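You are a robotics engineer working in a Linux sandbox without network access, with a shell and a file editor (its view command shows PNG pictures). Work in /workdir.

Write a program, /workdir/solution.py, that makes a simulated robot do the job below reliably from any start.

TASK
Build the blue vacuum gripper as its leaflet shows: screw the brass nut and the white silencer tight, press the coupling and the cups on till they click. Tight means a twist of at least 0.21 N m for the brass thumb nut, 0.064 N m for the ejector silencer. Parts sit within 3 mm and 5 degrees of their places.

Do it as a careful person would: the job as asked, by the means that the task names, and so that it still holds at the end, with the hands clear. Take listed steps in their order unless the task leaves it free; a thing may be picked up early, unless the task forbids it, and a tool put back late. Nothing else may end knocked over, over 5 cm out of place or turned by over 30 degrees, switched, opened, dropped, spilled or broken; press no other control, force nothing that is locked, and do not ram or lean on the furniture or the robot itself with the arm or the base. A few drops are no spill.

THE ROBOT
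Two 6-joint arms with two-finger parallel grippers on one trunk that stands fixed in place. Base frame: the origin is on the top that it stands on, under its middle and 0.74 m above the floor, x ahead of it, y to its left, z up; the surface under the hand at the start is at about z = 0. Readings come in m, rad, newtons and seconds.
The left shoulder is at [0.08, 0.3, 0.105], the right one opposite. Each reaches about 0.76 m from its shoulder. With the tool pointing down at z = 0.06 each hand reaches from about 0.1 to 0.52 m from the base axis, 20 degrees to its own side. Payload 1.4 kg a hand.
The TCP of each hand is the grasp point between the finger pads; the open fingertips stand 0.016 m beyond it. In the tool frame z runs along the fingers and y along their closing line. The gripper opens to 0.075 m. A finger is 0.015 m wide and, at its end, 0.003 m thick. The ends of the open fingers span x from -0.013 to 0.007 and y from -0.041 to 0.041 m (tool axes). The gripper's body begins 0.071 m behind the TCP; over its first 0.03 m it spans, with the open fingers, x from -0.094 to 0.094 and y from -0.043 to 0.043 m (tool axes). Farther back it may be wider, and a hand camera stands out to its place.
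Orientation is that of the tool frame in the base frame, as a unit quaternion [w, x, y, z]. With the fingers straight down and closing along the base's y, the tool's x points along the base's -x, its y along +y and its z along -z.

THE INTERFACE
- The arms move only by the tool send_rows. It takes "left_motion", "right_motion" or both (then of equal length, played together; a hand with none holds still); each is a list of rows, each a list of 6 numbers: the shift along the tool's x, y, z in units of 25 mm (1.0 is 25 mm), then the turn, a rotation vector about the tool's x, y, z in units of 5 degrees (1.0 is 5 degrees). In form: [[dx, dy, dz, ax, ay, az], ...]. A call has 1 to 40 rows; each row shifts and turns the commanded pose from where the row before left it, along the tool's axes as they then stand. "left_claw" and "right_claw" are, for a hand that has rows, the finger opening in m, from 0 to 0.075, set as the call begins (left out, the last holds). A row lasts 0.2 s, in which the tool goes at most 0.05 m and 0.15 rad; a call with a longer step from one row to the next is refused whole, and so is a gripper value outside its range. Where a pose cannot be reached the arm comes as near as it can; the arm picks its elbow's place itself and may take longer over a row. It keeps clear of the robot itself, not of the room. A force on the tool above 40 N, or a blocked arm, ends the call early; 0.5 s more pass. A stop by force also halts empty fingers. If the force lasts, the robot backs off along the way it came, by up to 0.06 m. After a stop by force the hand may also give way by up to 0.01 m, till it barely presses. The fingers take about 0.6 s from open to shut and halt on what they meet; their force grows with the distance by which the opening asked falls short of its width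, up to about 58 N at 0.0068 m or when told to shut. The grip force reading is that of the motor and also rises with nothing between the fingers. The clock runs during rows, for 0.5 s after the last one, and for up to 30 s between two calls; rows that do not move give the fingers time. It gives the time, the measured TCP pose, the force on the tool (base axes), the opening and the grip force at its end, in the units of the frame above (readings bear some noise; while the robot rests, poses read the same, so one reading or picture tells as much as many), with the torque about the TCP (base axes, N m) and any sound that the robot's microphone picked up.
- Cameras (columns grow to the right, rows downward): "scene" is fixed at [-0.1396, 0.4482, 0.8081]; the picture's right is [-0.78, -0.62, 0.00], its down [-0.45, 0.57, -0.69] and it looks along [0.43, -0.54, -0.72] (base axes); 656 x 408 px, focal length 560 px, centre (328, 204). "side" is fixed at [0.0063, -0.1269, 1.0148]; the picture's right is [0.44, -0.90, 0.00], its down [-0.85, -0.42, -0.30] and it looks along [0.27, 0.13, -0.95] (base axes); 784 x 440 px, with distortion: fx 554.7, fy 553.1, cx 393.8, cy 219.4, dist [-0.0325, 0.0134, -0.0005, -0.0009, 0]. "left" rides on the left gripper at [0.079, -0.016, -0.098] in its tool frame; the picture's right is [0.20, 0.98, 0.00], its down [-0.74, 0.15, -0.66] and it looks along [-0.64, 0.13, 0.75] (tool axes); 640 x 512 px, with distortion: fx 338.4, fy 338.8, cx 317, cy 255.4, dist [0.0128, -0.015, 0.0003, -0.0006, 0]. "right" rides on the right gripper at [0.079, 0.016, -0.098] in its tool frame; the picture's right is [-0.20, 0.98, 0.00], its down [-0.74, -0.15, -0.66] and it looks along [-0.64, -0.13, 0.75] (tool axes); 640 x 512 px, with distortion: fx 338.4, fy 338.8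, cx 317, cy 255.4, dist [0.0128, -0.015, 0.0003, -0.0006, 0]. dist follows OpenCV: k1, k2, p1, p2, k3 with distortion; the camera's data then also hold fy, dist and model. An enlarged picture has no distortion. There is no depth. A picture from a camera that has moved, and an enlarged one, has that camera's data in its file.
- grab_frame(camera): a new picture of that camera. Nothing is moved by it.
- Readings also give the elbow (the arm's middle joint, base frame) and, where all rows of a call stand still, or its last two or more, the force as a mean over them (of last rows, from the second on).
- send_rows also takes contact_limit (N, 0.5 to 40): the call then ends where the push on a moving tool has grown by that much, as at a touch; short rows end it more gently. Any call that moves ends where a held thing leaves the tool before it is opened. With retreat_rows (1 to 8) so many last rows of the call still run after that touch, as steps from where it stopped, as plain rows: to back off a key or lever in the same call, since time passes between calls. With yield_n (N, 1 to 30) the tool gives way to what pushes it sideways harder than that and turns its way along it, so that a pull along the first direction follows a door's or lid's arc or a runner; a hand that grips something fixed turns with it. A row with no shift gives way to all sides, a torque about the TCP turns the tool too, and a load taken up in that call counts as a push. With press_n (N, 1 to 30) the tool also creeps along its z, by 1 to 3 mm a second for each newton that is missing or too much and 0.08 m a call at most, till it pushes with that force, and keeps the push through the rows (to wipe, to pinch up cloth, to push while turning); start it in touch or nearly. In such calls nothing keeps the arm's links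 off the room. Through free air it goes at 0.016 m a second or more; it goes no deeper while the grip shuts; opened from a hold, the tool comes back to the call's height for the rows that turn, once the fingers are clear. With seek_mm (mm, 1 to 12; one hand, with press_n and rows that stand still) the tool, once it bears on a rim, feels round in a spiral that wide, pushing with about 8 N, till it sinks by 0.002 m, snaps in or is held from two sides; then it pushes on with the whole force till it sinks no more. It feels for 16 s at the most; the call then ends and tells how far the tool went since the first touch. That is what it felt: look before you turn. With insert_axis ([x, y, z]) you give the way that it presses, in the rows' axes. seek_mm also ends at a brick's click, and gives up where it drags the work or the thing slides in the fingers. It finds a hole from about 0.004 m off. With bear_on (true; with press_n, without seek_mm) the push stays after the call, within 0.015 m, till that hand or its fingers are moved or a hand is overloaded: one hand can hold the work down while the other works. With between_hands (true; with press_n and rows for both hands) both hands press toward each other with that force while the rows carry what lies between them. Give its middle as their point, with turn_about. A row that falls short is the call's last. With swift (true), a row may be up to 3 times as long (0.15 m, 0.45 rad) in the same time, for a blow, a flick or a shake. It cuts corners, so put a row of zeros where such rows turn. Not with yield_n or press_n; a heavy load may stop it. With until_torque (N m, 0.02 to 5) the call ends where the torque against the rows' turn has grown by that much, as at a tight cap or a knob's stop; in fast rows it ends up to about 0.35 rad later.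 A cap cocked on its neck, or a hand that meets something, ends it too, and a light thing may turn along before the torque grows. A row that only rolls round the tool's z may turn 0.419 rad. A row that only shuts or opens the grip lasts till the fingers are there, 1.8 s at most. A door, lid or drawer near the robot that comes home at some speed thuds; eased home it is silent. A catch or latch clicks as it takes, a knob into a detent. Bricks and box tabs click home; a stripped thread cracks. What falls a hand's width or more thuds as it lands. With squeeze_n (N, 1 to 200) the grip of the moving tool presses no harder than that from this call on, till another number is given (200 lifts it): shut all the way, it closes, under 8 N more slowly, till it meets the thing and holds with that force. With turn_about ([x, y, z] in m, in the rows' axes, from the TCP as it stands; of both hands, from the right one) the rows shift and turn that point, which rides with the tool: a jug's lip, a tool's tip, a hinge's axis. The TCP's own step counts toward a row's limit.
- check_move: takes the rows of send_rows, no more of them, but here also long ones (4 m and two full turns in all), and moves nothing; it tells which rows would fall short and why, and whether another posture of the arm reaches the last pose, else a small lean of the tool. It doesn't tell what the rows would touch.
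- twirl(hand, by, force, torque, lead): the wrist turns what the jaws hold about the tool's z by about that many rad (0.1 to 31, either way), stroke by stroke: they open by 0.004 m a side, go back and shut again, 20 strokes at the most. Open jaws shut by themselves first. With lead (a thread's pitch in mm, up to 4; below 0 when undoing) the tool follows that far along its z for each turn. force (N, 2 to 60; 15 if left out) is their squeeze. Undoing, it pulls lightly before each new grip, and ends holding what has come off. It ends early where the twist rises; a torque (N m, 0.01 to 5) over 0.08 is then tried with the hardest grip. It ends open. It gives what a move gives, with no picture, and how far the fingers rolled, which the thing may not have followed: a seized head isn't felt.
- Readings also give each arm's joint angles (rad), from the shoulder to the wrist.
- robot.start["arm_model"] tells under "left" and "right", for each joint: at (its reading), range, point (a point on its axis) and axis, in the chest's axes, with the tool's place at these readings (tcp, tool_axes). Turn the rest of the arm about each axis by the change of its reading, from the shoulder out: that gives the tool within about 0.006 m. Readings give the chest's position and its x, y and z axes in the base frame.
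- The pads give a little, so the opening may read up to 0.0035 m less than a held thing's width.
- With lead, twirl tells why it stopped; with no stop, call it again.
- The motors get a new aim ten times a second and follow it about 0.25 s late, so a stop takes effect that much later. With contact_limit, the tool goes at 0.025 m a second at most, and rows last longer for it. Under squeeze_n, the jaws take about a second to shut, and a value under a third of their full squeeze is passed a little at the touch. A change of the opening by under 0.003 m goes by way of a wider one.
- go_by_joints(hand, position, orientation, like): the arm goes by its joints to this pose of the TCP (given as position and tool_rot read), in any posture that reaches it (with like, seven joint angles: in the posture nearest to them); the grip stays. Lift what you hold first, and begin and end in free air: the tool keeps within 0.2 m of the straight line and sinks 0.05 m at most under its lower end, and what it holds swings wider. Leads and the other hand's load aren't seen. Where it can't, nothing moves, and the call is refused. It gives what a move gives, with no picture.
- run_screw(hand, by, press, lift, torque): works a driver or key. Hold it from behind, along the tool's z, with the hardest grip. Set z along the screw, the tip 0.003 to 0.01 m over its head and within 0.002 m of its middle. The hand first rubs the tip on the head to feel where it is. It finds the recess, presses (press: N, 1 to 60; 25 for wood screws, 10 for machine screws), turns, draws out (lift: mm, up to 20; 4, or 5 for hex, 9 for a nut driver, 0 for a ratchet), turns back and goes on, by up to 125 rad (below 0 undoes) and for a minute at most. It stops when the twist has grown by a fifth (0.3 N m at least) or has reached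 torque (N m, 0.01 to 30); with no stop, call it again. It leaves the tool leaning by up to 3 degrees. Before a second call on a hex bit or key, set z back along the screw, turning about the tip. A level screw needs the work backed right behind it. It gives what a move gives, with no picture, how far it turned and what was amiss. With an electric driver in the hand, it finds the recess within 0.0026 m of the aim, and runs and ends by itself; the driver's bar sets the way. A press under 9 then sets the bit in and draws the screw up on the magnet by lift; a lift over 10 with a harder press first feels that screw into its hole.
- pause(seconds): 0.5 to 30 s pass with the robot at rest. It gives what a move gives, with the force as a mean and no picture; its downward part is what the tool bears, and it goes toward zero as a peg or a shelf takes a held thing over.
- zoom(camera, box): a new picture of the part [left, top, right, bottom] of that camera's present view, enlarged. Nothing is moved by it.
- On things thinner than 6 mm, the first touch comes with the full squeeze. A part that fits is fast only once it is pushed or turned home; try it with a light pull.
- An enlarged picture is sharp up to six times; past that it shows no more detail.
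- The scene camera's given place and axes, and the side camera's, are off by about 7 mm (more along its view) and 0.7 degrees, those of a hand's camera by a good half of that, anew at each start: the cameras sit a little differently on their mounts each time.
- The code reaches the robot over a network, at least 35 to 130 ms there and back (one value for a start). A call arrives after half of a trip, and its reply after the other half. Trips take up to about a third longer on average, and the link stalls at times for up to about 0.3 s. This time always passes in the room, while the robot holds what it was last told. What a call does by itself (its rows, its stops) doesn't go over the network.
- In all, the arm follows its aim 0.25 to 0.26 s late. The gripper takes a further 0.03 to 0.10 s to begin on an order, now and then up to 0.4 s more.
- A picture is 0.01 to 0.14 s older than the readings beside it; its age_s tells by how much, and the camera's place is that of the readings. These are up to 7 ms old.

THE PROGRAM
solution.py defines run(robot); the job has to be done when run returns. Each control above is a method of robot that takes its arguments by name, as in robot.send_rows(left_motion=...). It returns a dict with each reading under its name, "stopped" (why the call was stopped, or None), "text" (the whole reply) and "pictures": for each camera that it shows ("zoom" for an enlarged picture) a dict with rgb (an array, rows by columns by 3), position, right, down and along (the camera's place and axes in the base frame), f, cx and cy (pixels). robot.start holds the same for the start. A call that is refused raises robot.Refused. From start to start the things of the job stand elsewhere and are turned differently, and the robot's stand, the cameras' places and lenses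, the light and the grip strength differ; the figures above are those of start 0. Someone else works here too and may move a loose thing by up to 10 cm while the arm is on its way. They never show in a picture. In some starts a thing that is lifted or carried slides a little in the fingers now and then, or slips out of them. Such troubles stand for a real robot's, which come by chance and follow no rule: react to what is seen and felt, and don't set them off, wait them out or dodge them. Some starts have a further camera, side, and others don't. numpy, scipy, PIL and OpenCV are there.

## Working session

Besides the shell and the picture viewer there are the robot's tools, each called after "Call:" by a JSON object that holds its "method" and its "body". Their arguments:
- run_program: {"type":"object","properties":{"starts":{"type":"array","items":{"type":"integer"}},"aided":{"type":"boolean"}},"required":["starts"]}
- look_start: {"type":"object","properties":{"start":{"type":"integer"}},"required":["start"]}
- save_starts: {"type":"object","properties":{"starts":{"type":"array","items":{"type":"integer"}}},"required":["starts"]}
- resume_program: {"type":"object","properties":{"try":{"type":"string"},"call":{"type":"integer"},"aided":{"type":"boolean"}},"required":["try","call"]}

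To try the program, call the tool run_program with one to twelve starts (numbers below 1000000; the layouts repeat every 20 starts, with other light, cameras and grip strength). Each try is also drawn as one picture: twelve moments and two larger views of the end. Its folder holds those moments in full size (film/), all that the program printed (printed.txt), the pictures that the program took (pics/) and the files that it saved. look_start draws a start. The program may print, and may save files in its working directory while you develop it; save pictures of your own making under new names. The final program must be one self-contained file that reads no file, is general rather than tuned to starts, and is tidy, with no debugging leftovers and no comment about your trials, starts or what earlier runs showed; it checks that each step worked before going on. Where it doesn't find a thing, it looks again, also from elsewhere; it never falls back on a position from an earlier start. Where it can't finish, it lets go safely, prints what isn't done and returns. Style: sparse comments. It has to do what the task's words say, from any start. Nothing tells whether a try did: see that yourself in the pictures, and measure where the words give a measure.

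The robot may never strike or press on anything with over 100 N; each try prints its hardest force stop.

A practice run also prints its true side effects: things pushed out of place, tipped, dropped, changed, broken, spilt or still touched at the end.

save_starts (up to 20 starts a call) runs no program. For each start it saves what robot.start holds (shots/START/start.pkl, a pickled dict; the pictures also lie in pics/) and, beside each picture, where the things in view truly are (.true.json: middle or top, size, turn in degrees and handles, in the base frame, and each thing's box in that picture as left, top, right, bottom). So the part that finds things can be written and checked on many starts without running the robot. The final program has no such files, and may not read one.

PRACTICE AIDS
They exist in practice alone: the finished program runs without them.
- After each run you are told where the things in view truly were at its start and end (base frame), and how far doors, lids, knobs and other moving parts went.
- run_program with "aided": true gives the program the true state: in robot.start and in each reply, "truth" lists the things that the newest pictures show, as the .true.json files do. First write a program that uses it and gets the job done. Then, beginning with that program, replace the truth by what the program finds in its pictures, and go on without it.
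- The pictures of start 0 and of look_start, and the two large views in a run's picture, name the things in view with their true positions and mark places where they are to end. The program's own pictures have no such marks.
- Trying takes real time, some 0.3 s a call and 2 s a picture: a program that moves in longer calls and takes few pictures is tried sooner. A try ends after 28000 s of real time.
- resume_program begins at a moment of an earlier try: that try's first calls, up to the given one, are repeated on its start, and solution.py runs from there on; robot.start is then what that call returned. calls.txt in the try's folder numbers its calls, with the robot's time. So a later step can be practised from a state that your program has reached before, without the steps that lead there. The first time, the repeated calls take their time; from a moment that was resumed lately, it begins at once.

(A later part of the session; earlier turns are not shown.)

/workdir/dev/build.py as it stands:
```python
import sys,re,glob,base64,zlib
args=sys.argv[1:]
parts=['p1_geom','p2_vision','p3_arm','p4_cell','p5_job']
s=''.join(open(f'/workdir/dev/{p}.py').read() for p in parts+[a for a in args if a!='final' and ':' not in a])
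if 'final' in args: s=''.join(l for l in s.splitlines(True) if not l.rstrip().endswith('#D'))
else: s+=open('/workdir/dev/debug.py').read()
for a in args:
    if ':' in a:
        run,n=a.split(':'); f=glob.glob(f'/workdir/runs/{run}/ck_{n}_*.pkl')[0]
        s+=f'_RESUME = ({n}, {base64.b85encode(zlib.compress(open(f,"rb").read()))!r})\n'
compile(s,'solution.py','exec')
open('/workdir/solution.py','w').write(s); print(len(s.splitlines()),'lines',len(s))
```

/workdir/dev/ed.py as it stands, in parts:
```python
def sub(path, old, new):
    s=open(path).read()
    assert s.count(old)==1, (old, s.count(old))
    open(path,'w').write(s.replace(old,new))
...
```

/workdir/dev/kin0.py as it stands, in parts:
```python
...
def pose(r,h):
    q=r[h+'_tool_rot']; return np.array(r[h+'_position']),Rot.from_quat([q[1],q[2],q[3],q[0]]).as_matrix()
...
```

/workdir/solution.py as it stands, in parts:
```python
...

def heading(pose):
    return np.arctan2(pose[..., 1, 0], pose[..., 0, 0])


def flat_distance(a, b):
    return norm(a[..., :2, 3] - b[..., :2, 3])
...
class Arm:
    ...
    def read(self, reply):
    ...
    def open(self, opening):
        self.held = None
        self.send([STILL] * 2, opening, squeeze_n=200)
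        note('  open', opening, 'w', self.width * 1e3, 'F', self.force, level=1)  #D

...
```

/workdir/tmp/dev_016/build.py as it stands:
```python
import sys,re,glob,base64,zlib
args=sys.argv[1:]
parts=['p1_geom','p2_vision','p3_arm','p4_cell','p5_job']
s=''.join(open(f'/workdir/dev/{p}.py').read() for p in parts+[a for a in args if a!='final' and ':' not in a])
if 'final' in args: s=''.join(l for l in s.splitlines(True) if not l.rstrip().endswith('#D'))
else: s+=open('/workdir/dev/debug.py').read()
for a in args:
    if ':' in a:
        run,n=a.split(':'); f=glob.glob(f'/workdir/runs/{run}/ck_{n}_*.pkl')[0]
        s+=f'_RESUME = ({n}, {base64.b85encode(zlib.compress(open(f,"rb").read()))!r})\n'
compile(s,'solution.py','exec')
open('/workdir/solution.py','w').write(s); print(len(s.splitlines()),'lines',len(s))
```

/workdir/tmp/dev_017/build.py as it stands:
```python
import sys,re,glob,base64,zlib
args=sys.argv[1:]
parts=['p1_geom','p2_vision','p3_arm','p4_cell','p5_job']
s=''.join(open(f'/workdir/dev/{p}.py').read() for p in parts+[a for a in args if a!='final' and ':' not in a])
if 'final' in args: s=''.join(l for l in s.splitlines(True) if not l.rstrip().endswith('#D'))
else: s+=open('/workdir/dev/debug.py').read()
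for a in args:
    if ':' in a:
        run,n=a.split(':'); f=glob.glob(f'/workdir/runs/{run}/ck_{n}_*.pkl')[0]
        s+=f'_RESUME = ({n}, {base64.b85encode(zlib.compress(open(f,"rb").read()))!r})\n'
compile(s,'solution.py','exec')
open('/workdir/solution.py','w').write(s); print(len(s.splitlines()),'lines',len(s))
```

```bash
cd /workdir && python - <<'E'
exec(open('/workdir/dev/ed.py').read())
sub(G,'''def heading(pose):
    return np.arctan2(pose[..., 1, 0], pose[..., 0, 0])


''','')
E
grep -n "heading" dev/*.py dev/an/*.py | head; python dev/build.py final; awk 'length>120{print FILENAME": "FNR": "length}' solution.py; python dev/build.py; grep -h "askew" runs/035_*/log.txt | cut -c1-200 | head -40; cat dev/debug.py
```

```text
2034 lines 102415
2133 lines 109616
[341 #177] askew [0.58 0.39 0.41 0.51 0.   0.   0.38 0.38 0.32 0.41 0.   0.54 0.63 0.34 0.49 0.32 0.35 0.41 0.32 0.35 0.3  0.   0.   0.56] [393.5 -87.   46.6]mm 40
[410 #186] askew [0.55 0.41 0.35 0.34 0.42 0.   0.4  0.82] [ 397.  -103.3   46.9]mm 43
[435 #191] askew [0.97] [ 398.6 -204.    13. ]mm 17
[269 #142] askew [0.   0.   0.   0.97] [ 273.  -234.6   30.2]mm 28
[374 #173] askew [0. 0. 0. 0. 0. 0. 0. 0. 0. 0. 0. 0. 0. 0. 0. 0. 0. 0. 0. 0. 0. 0. 0. 0.] [ 292.  -234.3   24.2]mm 21
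[397 #175] askew [0.   0.   0.   0.   0.   0.   0.   0.32 0.   0.   0.   0.   0.   0.   0.   0.   0.   0.   0.   0.   0.   0.   0.37 0.  ] [ 307.2 -180.1   33.6]mm 31
[428 #180] askew [0.99] [ 311.9 -195.1   34.7]mm 35
[446 #184] askew [0. 0. 0. 0. 0. 0. 0. 0. 0. 0. 0. 0. 0. 0. 0. 0. 0. 0. 0. 0. 0. 0. 0. 0.] [ 243.9 -169.    92.7]mm 37
[473 #186] askew [0.   0.   0.   0.   0.   0.   0.   0.   0.   0.   0.   0.   0.   0.   0.   0.   0.   0.   0.   0.35 0.   0.   0.   0.  ] [ 296.9 -184.8   33.4]mm 33
[490 #188] askew [0.   0.   0.   0.43 0.48 0.   0.   0.   0.   0.   0.34 0.   0.   0.   0.   0.47 0.   0.   0.   0.34 0.   0.   0.   0.  ] [ 314.2 -196.8    6.2]mm 24
[517 #193] askew [0.75 0.96] [ 332.6 -233.4   21.1]mm 28
[534 #198] askew [0. 0. 0. 0. 0. 0. 0. 0. 0. 0. 0. 0. 0. 0. 0. 0. 0. 0. 0. 0. 0. 0. 0. 0.] [ 320.7 -166.2   40.2]mm 37
[555 #200] askew [0.   0.   0.   0.   0.   0.   0.44 0.   0.   0.   0.   0.   0.   0.   0.   0.   0.   0.   0.   0.   0.   0.   0.   0.  ] [ 321.1 -185.7    4.6]mm 23
[589 #206] askew [0. 0. 0. 0. 0. 0. 0. 0. 0. 0. 0. 0. 0. 0. 0. 0. 0. 0. 0. 0. 0. 0. 0. 0.] [ 305.  -186.    21.9]mm 24
[619 #209] askew [0.86] [ 321.6 -209.6   26.4]mm 33
[639 #213] askew [0. 0. 0. 0. 0. 0. 0. 0. 0. 0. 0. 0. 0. 0. 0. 0. 0. 0. 0. 0. 0. 0. 0. 0.] [ 256.9 -161.    88.5]mm 31
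[665 #215] askew [0.35 0.34 0.4  0.38 0.43 0.38 0.   0.   0.34 0.   0.   0.   0.   0.   0.   0.   0.   0.31 0.31 0.   0.   0.   0.   0.  ] [ 307.6 -178.4   17.1]mm 24
[682 #217] askew [0. 0. 0. 0. 0. 0. 0. 0. 0. 0. 0. 0. 0. 0. 0. 0. 0. 0. 0. 0. 0. 0. 0. 0.] [ 276.3 -182.1   62.8]mm 4
[714 #223] askew [0.  0.  0.  0.3 0.  0.  0.  0.  0.  0.  0.  0.  0.  0.  0.  0.  0.  0.  0.  0.  0.  0.  0.  0. ] [ 327.5 -178.8    4.8]mm 21
[741 #227] askew [0. 0. 0. 0. 0. 0. 0. 0. 0. 0. 0. 0. 0. 0. 0. 0. 0. 0. 0. 0. 0. 0. 0. 0.] [ 318.5 -175.9   -0.2]mm 2
[956 #281] askew [1.] [ 327.3 -182.4   27.3]mm 35
[1093 #320] askew [0. 0. 0. 0. 0. 0. 0. 0. 0. 0. 0. 0. 0. 0. 0. 0. 0. 0. 0. 0. 0. 0. 0. 0.] [ 323.7 -176.5    0.9]mm 6
[264 #140] askew [0.99] [ 322.6 -243.4    5.5]mm 1
[360 #165] askew [0. 0. 0. 0. 0. 0. 0. 0. 0. 0. 0. 0. 0. 0. 0. 0. 0. 0. 0. 0. 0. 0. 0. 0.] [ 343.  -158.8  100.4]mm 40
[507 #208] askew [0. 0. 0. 0. 0. 0. 0. 0. 0. 0. 0. 0. 0. 0. 0. 0. 0. 0. 0. 0. 0. 0. 0. 0.] [ 417.1 -194.4   42.5]mm 41


# ---- debugging
import time as _time, pickle as _pickle, os as _os
np.set_printoptions(precision=1, suppress=True, linewidth=250)
_state = dict(n=0, t=0.0, calls=0, truth=None)
def note(*a, level=0):
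    with open('log.txt', 'a') as f:
        f.write(f"{'  ' * level}[{_state['t']:.0f} #{_state['calls']}] " + ' '.join(
            (np.array2string(x * 1e3) + 'mm' if x.shape == (3,) and np.abs(x).max() < 0.8 and a[0] != '  moved' and a[0] != '  eased' and a[0] != 'F' and a[0] != '  grip' else np.array2string(x, precision=2 if np.abs(x).max() < 1.5 else 1)) if isinstance(x, np.ndarray) else f'{x:.3g}' if isinstance(x, float) else str(x) for x in a) + '\n')
_View = View.__init__
def _init(s, picture, pose=None):
    _View(s, picture, pose); s.pic = picture
View.__init__ = _init
def show(view, tag, things=(), others=(), text='', free=None, joined=False):
    im = (255 * (view.pic['rgb'][:, :, ::-1] / 255.) ** .7).astype(np.uint8).copy()
    if free is not None: im[~free] = im[~free] * 0.6 + np.array([40, 0, 40])
    for group in ([list(things)] if tag in ('body',) else [[t] for t in things]):
        if group:
            for p in outline(view, group, others)[1]: cv2.circle(im, tuple((p * 8).round().astype(int).tolist()), 6, (0, 0, 255), -1, 16, 3)
    _state['n'] += 1
    cv2.putText(im, f"{_state['n']} #{_state['calls']} {tag} {text}", (4, 24), 0, .8, (255, 0, 255), 2)
    cv2.imwrite(f"v{_state['n']:03d}_{tag}.jpg", im, [1, 88])
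    if KEEP:
        d = {k: v for k, v in view.pic.items() if k != 'rgb'}; d['png'] = cv2.imencode('.webp', view.pic['rgb'], [64, 97])[1]
        _pickle.dump((d, view.pose, [(t.name, t.pose) for t in things], [(t.name, t.pose, t.shape.corners if t.name == 'finger' else None) for t in others]), open(f"v{_state['n']:03d}_{tag}.pkl", 'wb'))
KEEP = True
class Spy:
    def __init__(s, robot): s._r = robot; s.start = robot.start; s.Refused = robot.Refused
    def __getattr__(s, name):
        def call(**k):
            r = getattr(s._r, name)(**k); _state['calls'] += 1; _state['t'] = r.get('t', _state['t'])
            if 'truth' in r: _state['truth'] = r['truth']
            with open('texts.txt', 'a') as f: f.write(f"#{_state['calls']} {name} { {a: (len(b) if a.endswith('motion') else b) for a, b in k.items()} } " + ' | '.join(l for l in r.get('text', '').split('\n') if not l.startswith(('left_', 'right_', 'chest', 't:'))) [:700] + '\n')
            return r
        return call
class _P(_pickle.Pickler):
    def persistent_id(s, o):
        if isinstance(o, Spy): return ('robot',)
        if isinstance(o, type) and globals().get(o.__name__) is o and o.__module__ == Job.__module__: return ('class', o.__name__)
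        for k, v in SHAPES.items():
            if o is v: return ('shape', k)
        if isinstance(o, np.ndarray) and o.size > 400000: return ('none',)
def mark(job, tag):
    with open(f"ck_{_state['calls']}_{tag}.pkl", 'wb') as f: _P(f).dump(job)
    note('MARK', tag)
def _load(data, robot):
    import io
    class U(_pickle.Unpickler):
        def persistent_load(s, p):
            return robot if p[0] == 'robot' else globals()[p[1]] if p[0] == 'class' else SHAPES[p[1]] if p[0] == 'shape' else None
    return U(io.BytesIO(data)).load()
Arm.__hash__ = lambda s: id(s) >> 4
_run = run
_RESUME = None
def run(robot):
    t = _time.process_time()
    try:
        if _RESUME:
            import base64, zlib
            _state['calls'] = _RESUME[0]
            resumed(_load(zlib.decompress(base64.b85decode(_RESUME[1])), Spy(robot)))
        else: _run(Spy(robot))
    except Exception:
        import traceback; note(traceback.format_exc()); print(traceback.format_exc()[-500:])
    note('cpu', _time.process_time() - t)
```

Call:
{"method": "run_program", "body": {"starts": [160,161,162,163,164,165,166,167,168,169,170,171]}}

```text
start 160: the program ran to its end; ended at 268 s after 164 calls; force stops 0; side effects: none; picture: runs/036_start160/film.png
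truly, at the start (base frame, m): cup stem middle [0.329, 0.22, 0.024], turned -32.0 degrees; cup stem middle [0.233, 0.092, 0.024], turned 35.0 degrees; cup stem middle [0.248, 0.187, 0.024], turned -68.0 degrees; cup stem middle [0.238, 0.01, 0.024], turned 177.0 degrees; clamp plate middle [0.411, -0.278, 0.005], turned -31.0 degrees; brass thumb nut middle [0.128, 0.021, 0.008], turned 23.0 degrees; ejector silencer middle [0.252, -0.095, 0.015], turned -82.0 degrees; hose coupling middle [0.294, -0.238, 0.012], turned 178.0 degrees; suction cup middle [0.437, -0.023, 0.012], turned 27.0 degrees; suction cup middle [0.463, -0.087, 0.012], turned 170.0 degrees; suction cup middle [0.154, -0.104, 0.012], turned 117.0 degrees; suction cup middle [0.466, -0.143, 0.012], turned -65.0 degrees; blue pump head middle [0.36, 0.32, 0.013], turned -90.0 degrees; inlet filter middle [0.465, 0.33, 0.02], turned -90.0 degrees; valve plate middle [0.36, 0.408, 0.005], turned -90.0 degrees; pump diaphragm middle [0.468, 0.405, 0.007], turned -90.0 degrees
truly, at the end (base frame, m): cup stem middle [0.323, -0.1, 0.056], turned -78.0 degrees; cup stem middle [0.323, -0.01, 0.056], turned 124.0 degrees; cup stem middle [0.357, -0.01, 0.056], turned 22.0 degrees; cup stem middle [0.357, -0.1, 0.056], turned 147.0 degrees; clamp plate middle [0.34, -0.054, 0.054], turned 90.0 degrees; brass thumb nut middle [0.34, -0.055, 0.073], turned 84.0 degrees; ejector silencer middle [0.252, -0.095, 0.015], turned -82.0 degrees; hose coupling middle [0.294, -0.238, 0.012], turned 178.0 degrees; suction cup middle [0.437, -0.023, 0.012], turned 27.0 degrees; suction cup middle [0.463, -0.087, 0.012], turned 170.0 degrees; suction cup middle [0.154, -0.104, 0.012], turned 117.0 degrees; suction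 cup middle [0.466, -0.143, 0.012], turned -65.0 degrees; green lens middle [0.17, -0.455, 0.028], turned -90.0 degrees; red bulb middle [0.08, -0.455, 0.014], turned -90.0 degrees; black thumb nut middle [0.235, 0.408, 0.008], turned -90.0 degrees; terminal housing middle [0.11, -0.545, 0.026], turned -90.0 degrees
Stopped: no hand can get at the nut.
Not fitted: 1 x nut, 1 x silencer, 1 x coupling, 4 x cup.

start 161: the program ran to its end; ended at 274 s after 166 calls; force stops 0; side effects: none; picture: runs/036_start161/film.png
truly, at the start (base frame, m): cup stem middle [0.205, -0.112, 0.024], turned 174.0 degrees; cup stem middle [0.436, -0.037, 0.024], turned -81.0 degrees; cup stem middle [0.208, -0.061, 0.024], turned 56.0 degrees; cup stem middle [0.257, -0.055, 0.024], turned 90.0 degrees; clamp plate middle [0.379, -0.27, 0.005], turned 1.0 degrees; brass thumb nut middle [0.339, -0.192, 0.008], turned -87.0 degrees; ejector silencer middle [0.127, 0.049, 0.015], turned 127.0 degrees; hose coupling middle [0.449, 0.016, 0.012], turned -44.0 degrees; suction cup middle [0.199, 0.045, 0.012], turned -56.0 degrees; suction cup middle [0.315, 0.243, 0.012], turned 94.0 degrees; suction cup middle [0.346, -0.342, 0.012], turned -74.0 degrees; suction cup middle [0.307, 0.076, 0.012], turned -100.0 degrees; blue pump head middle [0.36, 0.32, 0.013], turned -90.0 degrees; inlet filter middle [0.465, 0.33, 0.02], turned -90.0 degrees; valve plate middle [0.36, 0.408, 0.005], turned -90.0 degrees; pump diaphragm middle [0.468, 0.405, 0.007], turned -90.0 degrees
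truly, at the end (base frame, m): cup stem middle [0.357, -0.01, 0.056], turned 69.0 degrees; cup stem middle [0.357, -0.1, 0.056], turned 173.0 degrees; cup stem middle [0.323, -0.01, 0.056], turned 100.0 degrees; cup stem middle [0.323, -0.1, 0.056], turned 74.0 degrees; clamp plate middle [0.339, -0.054, 0.054], turned 90.0 degrees; brass thumb nut middle [0.34, -0.055, 0.073], turned 109.0 degrees; ejector silencer middle [0.127, 0.049, 0.015], turned 127.0 degrees; hose coupling middle [0.449, 0.016, 0.012], turned -44.0 degrees; suction cup middle [0.199, 0.045, 0.012], turned -56.0 degrees; suction cup middle [0.315, 0.243, 0.012], turned 94.0 degrees; suction cup middle [0.346, -0.342, 0.012], turned -74.0 degrees; suction cup middle [0.307, 0.076, 0.012], turned -100.0 degrees; green lens middle [0.17, -0.455, 0.028], turned -90.0 degrees; red bulb middle [0.08, -0.455, 0.014], turned -90.0 degrees; black thumb nut middle [0.235, 0.465, 0.008], turned -90.0 degrees; terminal housing middle [0.11, -0.545, 0.026], turned -90.0 degrees
Stopped: no hand can get at the nut.
Not fitted: 1 x nut, 1 x silencer, 1 x coupling, 4 x cup.

start 162: the program ran to its end; ended at 280 s after 177 calls; force stops 0; side effects: none; picture: runs/036_start162/film.png
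truly, at the start (base frame, m): cup stem middle [0.255, 0.024, 0.024], turned 11.0 degrees; cup stem middle [0.419, -0.21, 0.024], turned 85.0 degrees; cup stem middle [0.165, 0.063, 0.024], turned -93.0 degrees; cup stem middle [0.228, 0.067, 0.024], turned -43.0 degrees; clamp plate middle [0.344, -0.261, 0.005], turned 72.0 degrees; brass thumb nut middle [0.147, -0.196, 0.008], turned 41.0 degrees; ejector silencer middle [0.125, -0.014, 0.015], turned 90.0 degrees; hose coupling middle [0.472, -0.247, 0.012], turned -95.0 degrees; suction cup middle [0.298, 0.178, 0.012], turned 39.0 degrees; suction cup middle [0.454, -0.12, 0.012], turned -171.0 degrees; suction cup middle [0.235, -0.077, 0.012], turned -151.0 degrees; suction cup middle [0.54, -0.258, 0.012], turned -173.0 degrees; blue pump head middle [0.36, 0.32, 0.013], turned -90.0 degrees; inlet filter middle [0.465, 0.33, 0.02], turned -90.0 degrees; valve plate middle [0.36, 0.408, 0.005], turned -90.0 degrees; pump diaphragm middle [0.468, 0.405, 0.007], turned -90.0 degrees
truly, at the end (base frame, m): cup stem middle [0.323, -0.1, 0.056], turned -4.0 degrees; cup stem middle [0.323, -0.01, 0.056], turned -169.0 degrees; cup stem middle [0.357, -0.01, 0.056], turned 12.0 degrees; cup stem middle [0.357, -0.1, 0.056], turned -121.0 degrees; clamp plate middle [0.339, -0.055, 0.054], turned 90.0 degrees; brass thumb nut middle [0.34, -0.055, 0.073], turned 161.0 degrees; ejector silencer middle [0.125, -0.014, 0.015], turned 90.0 degrees; hose coupling middle [0.472, -0.247, 0.012], turned -95.0 degrees; suction cup middle [0.298, 0.178, 0.012], turned 39.0 degrees; suction cup middle [0.454, -0.12, 0.012], turned -171.0 degrees; suction cup middle [0.235, -0.077, 0.012], turned -151.0 degrees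; suction cup middle [0.54, -0.258, 0.012], turned -173.0 degrees; green lens middle [0.17, -0.455, 0.028], turned -90.0 degrees; black thumb nut middle [0.235, 0.465, 0.008], turned -90.0 degrees; red bulb middle [0.08, -0.455, 0.014], turned -90.0 degrees; terminal housing middle [0.11, -0.545, 0.026], turned -90.0 degrees
Stopped: no hand can get at the nut.
Not fitted: 1 x nut, 1 x silencer, 1 x coupling, 4 x cup.

start 163: the program ran to its end; ended at 352 s after 203 calls; force stops 0; side effects: none; picture: runs/036_start163/film.png
truly, at the start (base frame, m): cup stem middle [0.13, -0.19, 0.024], turned -62.0 degrees; cup stem middle [0.032, -0.147, 0.008], turned 58.0 degrees; cup stem middle [0.432, 0.094, 0.024], turned -82.0 degrees; cup stem middle [0.103, 0.02, 0.024], turned 150.0 degrees; clamp plate middle [0.209, -0.394, 0.005], turned -8.0 degrees; brass thumb nut middle [0.244, 0.125, 0.008], turned 97.0 degrees; ejector silencer middle [0.386, 0.038, 0.015], turned 167.0 degrees; hose coupling middle [0.136, -0.104, 0.012], turned -157.0 degrees; suction cup middle [0.345, 0.149, 0.012], turned -79.0 degrees; suction cup middle [0.17, 0.066, 0.012], turned 150.0 degrees; suction cup middle [0.199, -0.315, 0.012], turned -143.0 degrees; suction cup middle [0.274, -0.321, 0.012], turned 39.0 degrees; pump diaphragm middle [0.368, 0.305, 0.007], turned -90.0 degrees; inlet filter middle [0.365, 0.23, 0.02], turned -90.0 degrees; vacuum gripper leaflet middle [0.491, -0.216, 0.133], turned -89.0 degrees; valve plate middle [0.26, 0.308, 0.005], turned -90.0 degrees
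truly, at the end (base frame, m): cup stem middle [0.257, -0.2, 0.056], turned -46.0 degrees; cup stem middle [0.223, -0.2, 0.056], turned 67.0 degrees; cup stem middle [0.223, -0.11, 0.056], turned 160.0 degrees; cup stem middle [0.257, -0.11, 0.056], turned 106.0 degrees; clamp plate middle [0.239, -0.155, 0.054], turned 90.0 degrees; brass thumb nut middle [0.24, -0.155, 0.073], turned 67.0 degrees; ejector silencer middle [0.386, 0.038, 0.015], turned 167.0 degrees; hose coupling middle [0.136, -0.104, 0.012], turned -157.0 degrees; suction cup middle [0.345, 0.149, 0.012], turned -79.0 degrees; suction cup middle [0.17, 0.066, 0.012], turned 150.0 degrees; suction cup middle [0.199, -0.315, 0.012], turned -143.0 degrees; suction cup middle [0.274, -0.321, 0.012], turned 39.0 degrees; pump drive middle [0.24, 0.475, 0.05], turned -90.0 degrees; green lens middle [0.07, -0.555, 0.028], turned -90.0 degrees; black thumb nut middle [0.135, 0.308, 0.008], turned -90.0 degrees; valve plate middle [0.26, 0.308, 0.005], turned -90.0 degrees
Stopped: no hand can get at the nut.
Not fitted: 1 x nut, 1 x silencer, 1 x coupling, 4 x cup.

start 164: the program ran to its end; ended at 305 s after 179 calls; force stops 0; side effects: none; picture: runs/036_start164/film.png
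truly, at the start (base frame, m): cup stem middle [0.463, 0.123, 0.024], turned 160.0 degrees; cup stem middle [0.27, 0.088, 0.024], turned 68.0 degrees; cup stem middle [0.18, -0.216, 0.024], turned -136.0 degrees; cup stem middle [0.48, -0.063, 0.024], turned -135.0 degrees; clamp plate middle [0.332, -0.426, 0.005], turned -45.0 degrees; brass thumb nut middle [0.16, -0.133, 0.008], turned 108.0 degrees; ejector silencer middle [0.312, -0.022, 0.015], turned 55.0 degrees; hose coupling middle [0.441, -0.038, 0.012], turned 92.0 degrees; suction cup middle [0.222, -0.154, 0.012], turned -169.0 degrees; suction cup middle [0.437, -0.305, 0.012], turned -57.0 degrees; suction cup middle [0.454, -0.21, 0.012], turned -137.0 degrees; suction cup middle [0.186, -0.025, 0.012], turned -95.0 degrees; valve plate middle [0.36, 0.308, 0.005], turned -90.0 degrees; inlet filter middle [0.465, 0.23, 0.02], turned -90.0 degrees; pump diaphragm middle [0.468, 0.305, 0.007], turned -90.0 degrees; blue pump head middle [0.36, 0.22, 0.013], turned -90.0 degrees
truly, at the end (base frame, m): cup stem middle [0.323, -0.2, 0.056], turned 115.0 degrees; cup stem middle [0.357, -0.2, 0.056], turned -66.0 degrees; cup stem middle [0.357, -0.11, 0.056], turned -105.0 degrees; cup stem middle [0.323, -0.11, 0.056], turned 121.0 degrees; clamp plate middle [0.339, -0.154, 0.054], turned 90.0 degrees; brass thumb nut middle [0.34, -0.155, 0.073], turned 175.0 degrees; ejector silencer middle [0.312, -0.022, 0.015], turned 55.0 degrees; hose coupling middle [0.441, -0.038, 0.012], turned 92.0 degrees; suction cup middle [0.222, -0.154, 0.012], turned -169.0 degrees; suction cup middle [0.437, -0.305, 0.012], turned -57.0 degrees; suction cup middle [0.454, -0.21, 0.012], turned -137.0 degrees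; suction cup middle [0.186, -0.025, 0.012], turned -95.0 degrees; link pipe middle [0.235, 0.475, 0.013], turned -90.0 degrees; black thumb nut middle [0.235, 0.365, 0.008], turned -90.0 degrees; green lens middle [0.17, -0.555, 0.028], turned -90.0 degrees; black thumb nut middle [0.235, 0.308, 0.008], turned -90.0 degrees
Stopped: no hand can get at the nut.
Not fitted: 1 x nut, 1 x silencer, 1 x coupling, 4 x cup.

start 165: the program ran to its end; ended at 269 s after 170 calls; force stops 0; side effects: none; picture: runs/036_start165/film.png
truly, at the start (base frame, m): cup stem middle [0.297, 0.108, 0.024], turned -174.0 degrees; cup stem middle [0.308, -0.211, 0.024], turned 110.0 degrees; cup stem middle [0.19, -0.048, 0.024], turned -176.0 degrees; cup stem middle [0.387, 0.223, 0.024], turned -35.0 degrees; clamp plate middle [0.461, -0.349, 0.005], turned -94.0 degrees; brass thumb nut middle [0.223, -0.263, 0.008], turned 86.0 degrees; ejector silencer middle [0.153, -0.069, 0.015], turned 112.0 degrees; hose coupling middle [0.314, -0.263, 0.012], turned -174.0 degrees; suction cup middle [0.234, -0.003, 0.012], turned 101.0 degrees; suction cup middle [0.466, -0.019, 0.012], turned 9.0 degrees; suction cup middle [0.372, -0.208, 0.012], turned 5.0 degrees; suction cup middle [0.129, -0.167, 0.012], turned 71.0 degrees; blue pump head middle [0.36, 0.32, 0.013], turned -90.0 degrees; inlet filter middle [0.465, 0.33, 0.02], turned -90.0 degrees; valve plate middle [0.36, 0.408, 0.005], turned -90.0 degrees; pump diaphragm middle [0.468, 0.405, 0.007], turned -90.0 degrees
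truly, at the end (base frame, m): cup stem middle [0.323, -0.01, 0.056], turned 141.0 degrees; cup stem middle [0.357, -0.1, 0.056], turned -174.0 degrees; cup stem middle [0.323, -0.1, 0.056], turned -176.0 degrees; cup stem middle [0.357, -0.01, 0.056], turned 11.0 degrees; clamp plate middle [0.341, -0.055, 0.054], turned -90.0 degrees; brass thumb nut middle [0.34, -0.055, 0.073], turned -130.0 degrees; ejector silencer middle [0.153, -0.069, 0.015], turned 112.0 degrees; hose coupling middle [0.314, -0.263, 0.012], turned -174.0 degrees; suction cup middle [0.234, -0.003, 0.012], turned 101.0 degrees; suction cup middle [0.466, -0.019, 0.012], turned 9.0 degrees; suction cup middle [0.372, -0.208, 0.012], turned 5.0 degrees; suction cup middle [0.129, -0.167, 0.012], turned 71.0 degrees; green lens middle [0.17, -0.455, 0.028], turned -90.0 degrees; black thumb nut middle [0.235, 0.408, 0.008], turned -90.0 degrees; red bulb middle [0.08, -0.455, 0.014], turned -90.0 degrees; black thumb nut middle [0.235, 0.465, 0.008], turned -90.0 degrees
Stopped: no hand can get at the nut.
Not fitted: 1 x nut, 1 x silencer, 1 x coupling, 4 x cup.

start 166: the program ran to its end; ended at 271 s after 166 calls; force stops 0; side effects: none; picture: runs/036_start166/film.png
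truly, at the start (base frame, m): cup stem middle [0.18, -0.017, 0.024], turned -132.0 degrees; cup stem middle [0.209, 0.11, 0.024], turned 84.0 degrees; cup stem middle [0.292, 0.16, 0.024], turned -66.0 degrees; cup stem middle [0.182, -0.09, 0.024], turned -40.0 degrees; clamp plate middle [0.236, -0.344, 0.005], turned 150.0 degrees; brass thumb nut middle [0.078, -0.167, 0.008], turned 103.0 degrees; ejector silencer middle [0.201, -0.205, 0.015], turned 33.0 degrees; hose coupling middle [0.41, -0.096, 0.012], turned 16.0 degrees; suction cup middle [0.407, 0.05, 0.012], turned -54.0 degrees; suction cup middle [0.192, -0.142, 0.012], turned 161.0 degrees; suction cup middle [0.123, -0.044, 0.012], turned -127.0 degrees; suction cup middle [0.386, -0.336, 0.012], turned -172.0 degrees; inlet filter middle [0.415, 0.28, 0.02], turned -90.0 degrees; pump diaphragm middle [0.418, 0.355, 0.007], turned -90.0 degrees; blue pump head middle [0.31, 0.27, 0.013], turned -90.0 degrees; valve plate middle [0.31, 0.358, 0.005], turned -90.0 degrees
truly, at the end (base frame, m): cup stem middle [0.307, -0.15, 0.056], turned -161.0 degrees; cup stem middle [0.273, -0.06, 0.056], turned -21.0 degrees; cup stem middle [0.307, -0.06, 0.056], turned 11.0 degrees; cup stem middle [0.273, -0.15, 0.056], turned -70.0 degrees; clamp plate middle [0.289, -0.105, 0.054], turned -90.0 degrees; brass thumb nut middle [0.29, -0.105, 0.073], turned -165.0 degrees; ejector silencer middle [0.201, -0.205, 0.015], turned 33.0 degrees; hose coupling middle [0.41, -0.096, 0.012], turned 16.0 degrees; suction cup middle [0.407, 0.05, 0.012], turned -54.0 degrees; suction cup middle [0.192, -0.142, 0.012], turned 161.0 degrees; suction cup middle [0.123, -0.044, 0.012], turned -127.0 degrees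; suction cup middle [0.386, -0.336, 0.012], turned -172.0 degrees; green lens middle [0.12, -0.505, 0.028], turned -90.0 degrees; black thumb nut middle [0.185, 0.358, 0.008], turned -90.0 degrees; pump drive middle [0.29, 0.525, 0.05], turned -90.0 degrees; red bulb middle [0.03, -0.505, 0.014], turned -90.0 degrees
Stopped: no hand can get at the nut.
Not fitted: 1 x nut, 1 x silencer, 1 x coupling, 4 x cup.

start 167: the program ran to its end; ended at 250 s after 163 calls; force stops 0; side effects: none; picture: runs/036_start167/film.png
truly, at the start (base frame, m): cup stem middle [0.379, -0.074, 0.024], turned 148.0 degrees; cup stem middle [0.203, -0.317, 0.024], turned 23.0 degrees; cup stem middle [0.193, -0.059, 0.024], turned 158.0 degrees; cup stem middle [0.158, -0.213, 0.024], turned 168.0 degrees; clamp plate middle [0.365, -0.329, 0.005], turned -30.0 degrees; brass thumb nut middle [0.246, 0.018, 0.008], turned 108.0 degrees; ejector silencer middle [0.273, -0.349, 0.015], turned 31.0 degrees; hose coupling middle [0.197, -0.182, 0.012], turned -33.0 degrees; suction cup middle [0.205, -0.122, 0.012], turned 88.0 degrees; suction cup middle [0.113, -0.1, 0.012], turned 44.0 degrees; suction cup middle [0.045, -0.116, 0.012], turned 134.0 degrees; suction cup middle [0.303, -0.467, 0.012], turned 100.0 degrees; pump diaphragm middle [0.418, 0.305, 0.007], turned -90.0 degrees; inlet filter middle [0.415, 0.23, 0.02], turned -90.0 degrees; valve plate middle [0.31, 0.308, 0.005], turned -90.0 degrees; blue pump head middle [0.31, 0.22, 0.013], turned -90.0 degrees
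truly, at the end (base frame, m): cup stem middle [0.273, -0.11, 0.056], turned 102.0 degrees; cup stem middle [0.273, -0.2, 0.056], turned 144.0 degrees; cup stem middle [0.307, -0.2, 0.056], turned 113.0 degrees; cup stem middle [0.307, -0.11, 0.056], turned -147.0 degrees; clamp plate middle [0.29, -0.154, 0.054], turned 90.0 degrees; brass thumb nut middle [0.29, -0.155, 0.073], turned 170.0 degrees; ejector silencer middle [0.273, -0.349, 0.015], turned 31.0 degrees; hose coupling middle [0.197, -0.182, 0.012], turned -33.0 degrees; suction cup middle [0.205, -0.122, 0.012], turned 88.0 degrees; suction cup middle [0.113, -0.1, 0.012], turned 44.0 degrees; suction cup middle [0.045, -0.116, 0.012], turned 134.0 degrees; suction cup middle [0.303, -0.467, 0.012], turned 100.0 degrees; green lens middle [0.12, -0.555, 0.028], turned -90.0 degrees; red bulb middle [0.03, -0.555, 0.014], turned -90.0 degrees; valve plate middle [0.31, 0.308, 0.005], turned -90.0 degrees; top cover middle [0.16, -0.655, 0.008], turned -90.0 degrees
Stopped: no hand can get at the nut.
Not fitted: 1 x nut, 1 x silencer, 1 x coupling, 4 x cup.

start 168: the program ran to its end; ended at 337 s after 190 calls; force stops 0; side effects: none; picture: runs/036_start168/film.png
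truly, at the start (base frame, m): cup stem middle [0.473, 0.132, 0.024], turned 150.0 degrees; cup stem middle [0.085, -0.151, 0.024], turned -138.0 degrees; cup stem middle [0.311, 0.121, 0.024], turned 137.0 degrees; cup stem middle [0.429, -0.265, 0.024], turned -61.0 degrees; clamp plate middle [0.282, -0.41, 0.005], turned -109.0 degrees; brass thumb nut middle [0.137, -0.2, 0.008], turned 74.0 degrees; ejector silencer middle [0.22, -0.313, 0.015], turned -12.0 degrees; suction cup middle [0.226, 0.119, 0.012], turned 40.0 degrees; suction cup middle [0.335, -0.29, 0.012], turned -143.0 degrees; suction cup middle [0.162, -0.08, 0.012], turned 106.0 degrees; suction cup middle [0.192, -0.024, 0.012], turned 7.0 degrees; pump diaphragm middle [0.418, 0.305, 0.007], turned -90.0 degrees; inlet filter middle [0.415, 0.23, 0.02], turned -90.0 degrees; valve plate middle [0.31, 0.308, 0.005], turned -90.0 degrees; blue pump head middle [0.31, 0.22, 0.013], turned -90.0 degrees; gripper body middle [0.29, -0.155, 0.035], turned -90.0 degrees
truly, at the end (base frame, m): cup stem middle [0.273, -0.2, 0.056], turned 104.0 degrees; cup stem middle [0.273, -0.11, 0.056], turned -139.0 degrees; cup stem middle [0.307, -0.11, 0.056], turned -134.0 degrees; cup stem middle [0.307, -0.2, 0.056], turned -152.0 degrees; clamp plate middle [0.289, -0.154, 0.054], turned 90.0 degrees; brass thumb nut middle [0.29, -0.155, 0.073], turned -174.0 degrees; ejector silencer middle [0.22, -0.313, 0.015], turned -12.0 degrees; hose coupling middle [0.159, -0.38, 0.012], turned 158.0 degrees; suction cup middle [0.226, 0.119, 0.012], turned 40.0 degrees; suction cup middle [0.335, -0.29, 0.012], turned -143.0 degrees; suction cup middle [0.162, -0.08, 0.012], turned 106.0 degrees;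 suction cup middle [0.192, -0.024, 0.012], turned 7.0 degrees; green lens middle [0.12, -0.555, 0.028], turned -90.0 degrees; black thumb nut middle [0.185, 0.308, 0.008], turned -90.0 degrees; red bulb middle [0.03, -0.555, 0.014], turned -90.0 degrees; valve plate middle [0.31, 0.308, 0.005], turned -90.0 degrees
Stopped: no hand can get at the nut.
Not fitted: 1 x nut, 1 x silencer, 1 x coupling, 4 x cup.

start 169: the program ran to its end; ended at 465 s after 241 calls; force stops 0; side effects: none; picture: runs/036_start169/film.png
truly, at the start (base frame, m): cup stem middle [0.207, 0.027, 0.024], turned 155.0 degrees; cup stem middle [0.439, 0.061, 0.024], turned 12.0 degrees; cup stem middle [0.439, 0.251, 0.024], turned -22.0 degrees; cup stem middle [0.361, -0.189, 0.024], turned -59.0 degrees; clamp plate middle [0.358, -0.368, 0.005], turned 74.0 degrees; brass thumb nut middle [0.388, 0.234, 0.008], turned 158.0 degrees; ejector silencer middle [0.475, 0.146, 0.015], turned 124.0 degrees; hose coupling middle [0.166, -0.127, 0.012], turned -92.0 degrees; suction cup middle [0.479, -0.067, 0.012], turned -149.0 degrees; suction cup middle [0.309, -0.227, 0.012], turned -110.0 degrees; suction cup middle [0.238, -0.169, 0.012], turned -58.0 degrees; suction cup middle [0.45, -0.166, 0.012], turned -140.0 degrees; blue pump head middle [0.36, 0.32, 0.013], turned -90.0 degrees; inlet filter middle [0.465, 0.33, 0.02], turned -90.0 degrees; valve plate middle [0.36, 0.408, 0.005], turned -90.0 degrees; pump diaphragm middle [0.468, 0.405, 0.007], turned -90.0 degrees
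truly, at the end (base frame, m): cup stem middle [0.323, -0.1, 0.056], turned -168.0 degrees; cup stem middle [0.323, -0.01, 0.056], turned -5.0 degrees; cup stem middle [0.357, -0.01, 0.056], turned 98.0 degrees; cup stem middle [0.357, -0.1, 0.056], turned -30.0 degrees; clamp plate middle [0.341, -0.055, 0.054], turned 90.0 degrees; brass thumb nut middle [0.34, -0.055, 0.073], turned 60.0 degrees; ejector silencer middle [0.475, 0.146, 0.015], turned 124.0 degrees; hose coupling middle [0.166, -0.127, 0.012], turned -92.0 degrees; suction cup middle [0.479, -0.067, 0.012], turned -149.0 degrees; suction cup middle [0.309, -0.227, 0.012], turned -110.0 degrees; suction cup middle [0.238, -0.169, 0.012], turned -58.0 degrees; suction cup middle [0.45, -0.166, 0.012], turned -140.0 degrees; green lens middle [0.17, -0.455, 0.028], turned -90.0 degrees; red bulb middle [0.08, -0.455, 0.014], turned -90.0 degrees; black thumb nut middle [0.235, 0.465, 0.008], turned -90.0 degrees; terminal housing middle [0.11, -0.545, 0.026], turned -90.0 degrees
Stopped: no hand can get at the nut.
Not fitted: 1 x nut, 1 x silencer, 1 x coupling, 4 x cup.

start 170: the program ran to its end; ended at 342 s after 187 calls; force stops 0; side effects: none; picture: runs/036_start170/film.png
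truly, at the start (base frame, m): cup stem middle [0.419, 0.041, 0.024], turned -129.0 degrees; cup stem middle [0.474, -0.2, 0.024], turned 0.0 degrees; cup stem middle [0.205, 0.102, 0.024], turned -75.0 degrees; cup stem middle [0.181, -0.052, 0.024], turned 35.0 degrees; clamp plate middle [0.343, -0.336, 0.005], turned 19.0 degrees; brass thumb nut middle [0.357, -0.222, 0.008], turned -86.0 degrees; ejector silencer middle [0.102, -0.001, 0.015], turned -95.0 degrees; hose coupling middle [0.434, -0.182, 0.012], turned 161.0 degrees; suction cup middle [0.269, 0.187, 0.012], turned -158.0 degrees; suction cup middle [0.454, 0.238, 0.012], turned -139.0 degrees; suction cup middle [0.463, -0.302, 0.012], turned 159.0 degrees; suction cup middle [0.176, -0.176, 0.012], turned 122.0 degrees; blue pump head middle [0.36, 0.32, 0.013], turned -90.0 degrees; inlet filter middle [0.465, 0.33, 0.02], turned -90.0 degrees; valve plate middle [0.36, 0.408, 0.005], turned -90.0 degrees; pump diaphragm middle [0.468, 0.405, 0.007], turned -90.0 degrees
truly, at the end (base frame, m): cup stem middle [0.323, -0.01, 0.056], turned 66.0 degrees; cup stem middle [0.357, -0.1, 0.056], turned -76.0 degrees; cup stem middle [0.357, -0.01, 0.056], turned 31.0 degrees; cup stem middle [0.323, -0.1, 0.056], turned 5.0 degrees; clamp plate middle [0.339, -0.055, 0.054], turned 90.0 degrees; brass thumb nut middle [0.34, -0.055, 0.073], turned 34.0 degrees; ejector silencer middle [0.102, -0.001, 0.015], turned -95.0 degrees; hose coupling middle [0.434, -0.182, 0.012], turned 161.0 degrees; suction cup middle [0.269, 0.187, 0.012], turned -158.0 degrees; suction cup middle [0.454, 0.238, 0.012], turned -139.0 degrees; suction cup middle [0.463, -0.302, 0.012], turned 159.0 degrees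; suction cup middle [0.176, -0.176, 0.012], turned 122.0 degrees; green lens middle [0.17, -0.455, 0.028], turned -90.0 degrees; red bulb middle [0.08, -0.455, 0.014], turned -90.0 degrees; terminal housing middle [0.11, -0.545, 0.026], turned -90.0 degrees; top cover middle [0.21, -0.555, 0.008], turned -90.0 degrees
Stopped: no hand can get at the nut.
Not fitted: 1 x nut, 1 x silencer, 1 x coupling, 4 x cup.

start 171: the program ran to its end; ended at 248 s after 163 calls; force stops 0; side effects: none; picture: runs/036_start171/film.png
truly, at the start (base frame, m): cup stem middle [0.392, -0.015, 0.024], turned -140.0 degrees; cup stem middle [0.078, -0.053, 0.024], turned -144.0 degrees; cup stem middle [0.165, 0.125, 0.024], turned 84.0 degrees; cup stem middle [0.399, -0.229, 0.024], turned -89.0 degrees; clamp plate middle [0.23, -0.297, 0.005], turned -101.0 degrees; brass thumb nut middle [0.379, -0.163, 0.008], turned -160.0 degrees; ejector silencer middle [0.145, -0.01, 0.015], turned 169.0 degrees; hose coupling middle [0.174, -0.109, 0.012], turned -137.0 degrees; suction cup middle [0.471, 0.184, 0.012], turned 4.0 degrees; suction cup middle [0.209, 0.041, 0.012], turned 64.0 degrees; suction cup middle [0.34, -0.289, 0.012], turned 101.0 degrees; suction cup middle [0.406, -0.28, 0.012], turned -26.0 degrees; inlet filter middle [0.415, 0.28, 0.02], turned -90.0 degrees; pump diaphragm middle [0.418, 0.355, 0.007], turned -90.0 degrees; blue pump head middle [0.31, 0.27, 0.013], turned -90.0 degrees; valve plate middle [0.31, 0.358, 0.005], turned -90.0 degrees
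truly, at the end (base frame, m): cup stem middle [0.273, -0.06, 0.056], turned 161.0 degrees; cup stem middle [0.307, -0.06, 0.056], turned -159.0 degrees; cup stem middle [0.273, -0.15, 0.056], turned -6.0 degrees; cup stem middle [0.307, -0.15, 0.056], turned -135.0 degrees; clamp plate middle [0.29, -0.105, 0.054], turned -90.0 degrees; brass thumb nut middle [0.29, -0.105, 0.073], turned -69.0 degrees; ejector silencer middle [0.145, -0.01, 0.015], turned 169.0 degrees; hose coupling middle [0.174, -0.109, 0.012], turned -137.0 degrees; suction cup middle [0.471, 0.184, 0.012], turned 4.0 degrees; suction cup middle [0.209, 0.041, 0.012], turned 64.0 degrees; suction cup middle [0.34, -0.289, 0.012], turned 101.0 degrees; suction cup middle [0.406, -0.28, 0.012], turned -26.0 degrees; green lens middle [0.12, -0.505, 0.028], turned -90.0 degrees; black thumb nut middle [0.185, 0.415, 0.008], turned -90.0 degrees; link pipe middle [0.185, 0.525, 0.013], turned -90.0 degrees; black thumb nut middle [0.185, 0.358, 0.008], turned -90.0 degrees
Stopped: no hand can get at the nut.
Not fitted: 1 x nut, 1 x silencer, 1 x coupling, 4 x cup.
```

```bash
cd /workdir && grep -h TROUBLE runs/036_*/log.txt | sed 's/^\[[^]]*\] //' | sort | uniq -c; diff tmp/dev_033/p5_job.py dev/p5_job.py | cut -c1-170 | head -120
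```

```text
     95 TROUBLE no hand can get at the nut
      1 TROUBLE the nut is not where it was seen
      1 TROUBLE the plate is not where it was seen
      1 TROUBLE the right arm was stopped: stopped in row 5 (right hand): the held thing left the tool; the commanded pose is now the measured one
     12 TROUBLE there is no room to turn the nut
61a62,68
> def snug(name, hold):
>     """Whether the fingers keep off the places where the part is wider than at the grip."""
>     corners = apply(hold, SHAPES[name].corners)
>     proud = corners[np.abs(corners[:, 1]) > span(name, hold) / 2 + 1.5 * MM]
>     return (FINGER[0].gap(proud * [1, 0, 1]) > 1.5 * MM).all()
> 
> 
93,94c100,101
<     def rate(self, arm, tools, rise, opening, but=None, way=UP, least=1.5 * MM):
<         """The cost of working at each tool pose, coming from that far above; setbacks shuffle the costs."""
---
>     def rate(self, arm, tools, rise, width, opening, but=None, way=UP, least=1.5 * MM):
>         """The cost of shutting to a width at each tool pose, coming from that far above; setbacks shuffle the costs."""
99c106,107
<             gap = arm.gaps(q[ok], self.obstacles(arm, but), opening).min(1)
---
>             things = self.obstacles(arm, but)
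>             gap = np.minimum(arm.gaps(q[ok], things, opening).min(1), arm.gaps(q[ok, 0], things, width))
107c115
<         point = apply(thing.pose, point)
---
>         point, level = apply(thing.pose, point), thing.pose[:3, :3] if thing.name == 'plate' else np.eye(3)
110c118
<             tools = hand_pose(point, yaws, tilt) @ askew @ frame(-PAD)
---
>             tools = frame(point, level) @ hand_pose(yaws, tilt) @ askew @ frame(-PAD)
116a125
>             flat, width = np.concatenate(tools), span(thing.name, inverse(tools[0, 0]) @ thing.pose)
118,119c127
<                 flat = np.concatenate(tools)
<                 costs = self.rate(arm, flat, rise, opening, thing, backward(flat)).reshape(yaws.shape)
---
>                 costs = self.rate(arm, flat, rise, width, opening, thing, backward(flat)).reshape(yaws.shape)
125,126c133,135
<                     if np.isfinite(cost):
<                         yield Plan(cost, arm, tool, rise, opening, centred(thing.name, inverse(tool) @ thing.pose))
---
>                     hold = centred(thing.name, inverse(tool) @ thing.pose)
>                     if np.isfinite(cost) and snug(thing.name, hold):
>                         yield Plan(cost, arm, tool, rise, opening, hold)
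132c141
<             yaws = heading(thing.pose) + np.array([[-90], [90]]) * DEG
---
>             yaws = np.array([[-90], [90]]) * DEG
155c164
<         cost = np.tile(self.rate(arm, tools, kind.entry + HOVER, kind.opening), 2)
---
>         cost = np.tile(self.rate(arm, tools, kind.entry + HOVER, kind.width, kind.opening), 2)
170c179
<         cost = self.rate(arm, self.body @ seats @ inverse(hold), kind.entry + HOVER, kind.width + 8 * MM)
---
>         cost = self.rate(arm, self.body @ seats @ inverse(hold), kind.entry + HOVER, kind.width, kind.width + 8 * MM)
206,207c215,216
<         cost = self.rate(plan.arm, tools[ok], 15 * MM, span(thing.name, plan.hold) + 9 * MM, thing)
<         cost += np.abs(slack[ok]) / (5 * DEG)
---
>         width = span(thing.name, plan.hold)
>         cost = self.rate(plan.arm, tools[ok], 15 * MM, width, width + 9 * MM, thing) + np.abs(slack[ok]) / (5 * DEG)
267c276,277
<         spread = (5 * MM, 5 * MM, 2 * MM, 0.7 * DEG, 0.7 * DEG, 1e-4 if round_ else 8 * DEG)
---
>         rise, tilt = (6 * MM, 6 * DEG) if self.fallen else (2 * MM, 0.7 * DEG)
>         spread = (5 * MM, 5 * MM, rise, tilt, tilt, 1e-4 if round_ else 8 * DEG)
298,299c308,309
<         if norm(difference(grasp, plan.grasp)[3:]) > 15 * DEG or not np.isfinite(
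<                 self.rate(arm, grasp[None], plan.rise, plan.opening, thing, way, least=0)[0]):
---
>         cost = self.rate(arm, grasp[None], plan.rise, span(thing.name, plan.hold), plan.opening, thing, way, least=0)
>         if norm(difference(grasp, plan.grasp)[3:]) > 15 * DEG or not np.isfinite(cost[0]):
310,316c320,328
<         if not self.holds(arm):
<             arm.open(plan.opening)
<             self.suspect(thing.middle, 0.06)
<             arm.lift(plan.rise, way)
<             raise Trouble(f'the fingers missed the {thing.name}')
<         arm.lift(0.02, way)
<         self.see_held(arm, arm.look(apply(arm.tool(), arm.held.middle), 2 * thing.shape.reach + 0.02))
---
>         if self.holds(arm):
>             arm.lift(0.02, way)
>             if self.see_held(arm) or not self.refine(arm, thing):
>                 return
>             arm.move(grasp, touching=True)  # the part is still on the mat: put back what was taken instead
>         arm.open(plan.opening)
>         self.suspect(thing.middle, 0.06)
>         arm.lift(plan.rise, way)
>         raise Trouble(f'the fingers missed the {thing.name}')
321,322c333,335
<     def see_held(self, arm, view):
<         """Fits the held part in a picture, in the tool frame; it may have slid or turned between the pads."""
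---
>     def see_held(self, arm, view=None):
>         """Fits the held part in a picture, as it may have slid or turned between the pads; false if it isn't seen."""
>         view = view or arm.look(apply(arm.tool(), arm.held.middle), 2 * arm.held.shape.reach + 0.02)
346a360
>         return fit.support > 0.45
357c371
<         self.see_held(arm, arm.look(apply(arm.tool(), arm.held.middle), 2 * arm.held.shape.reach + 0.02))
---
>         self.see_held(arm)
501c515
<         self.started, self.setbacks, self.barred = None, 0, []
---
>         self.started, self.fallen, self.setbacks, self.barred = None, False, 0, []
577c591
<         free = np.isfinite(self.rate(arm, tools, kind.entry, kind.opening))
---
>         free = np.isfinite(self.rate(arm, tools, kind.entry, kind.width, kind.opening))
636a651
>                 self.fallen = arm.held.name == 'plate'
```

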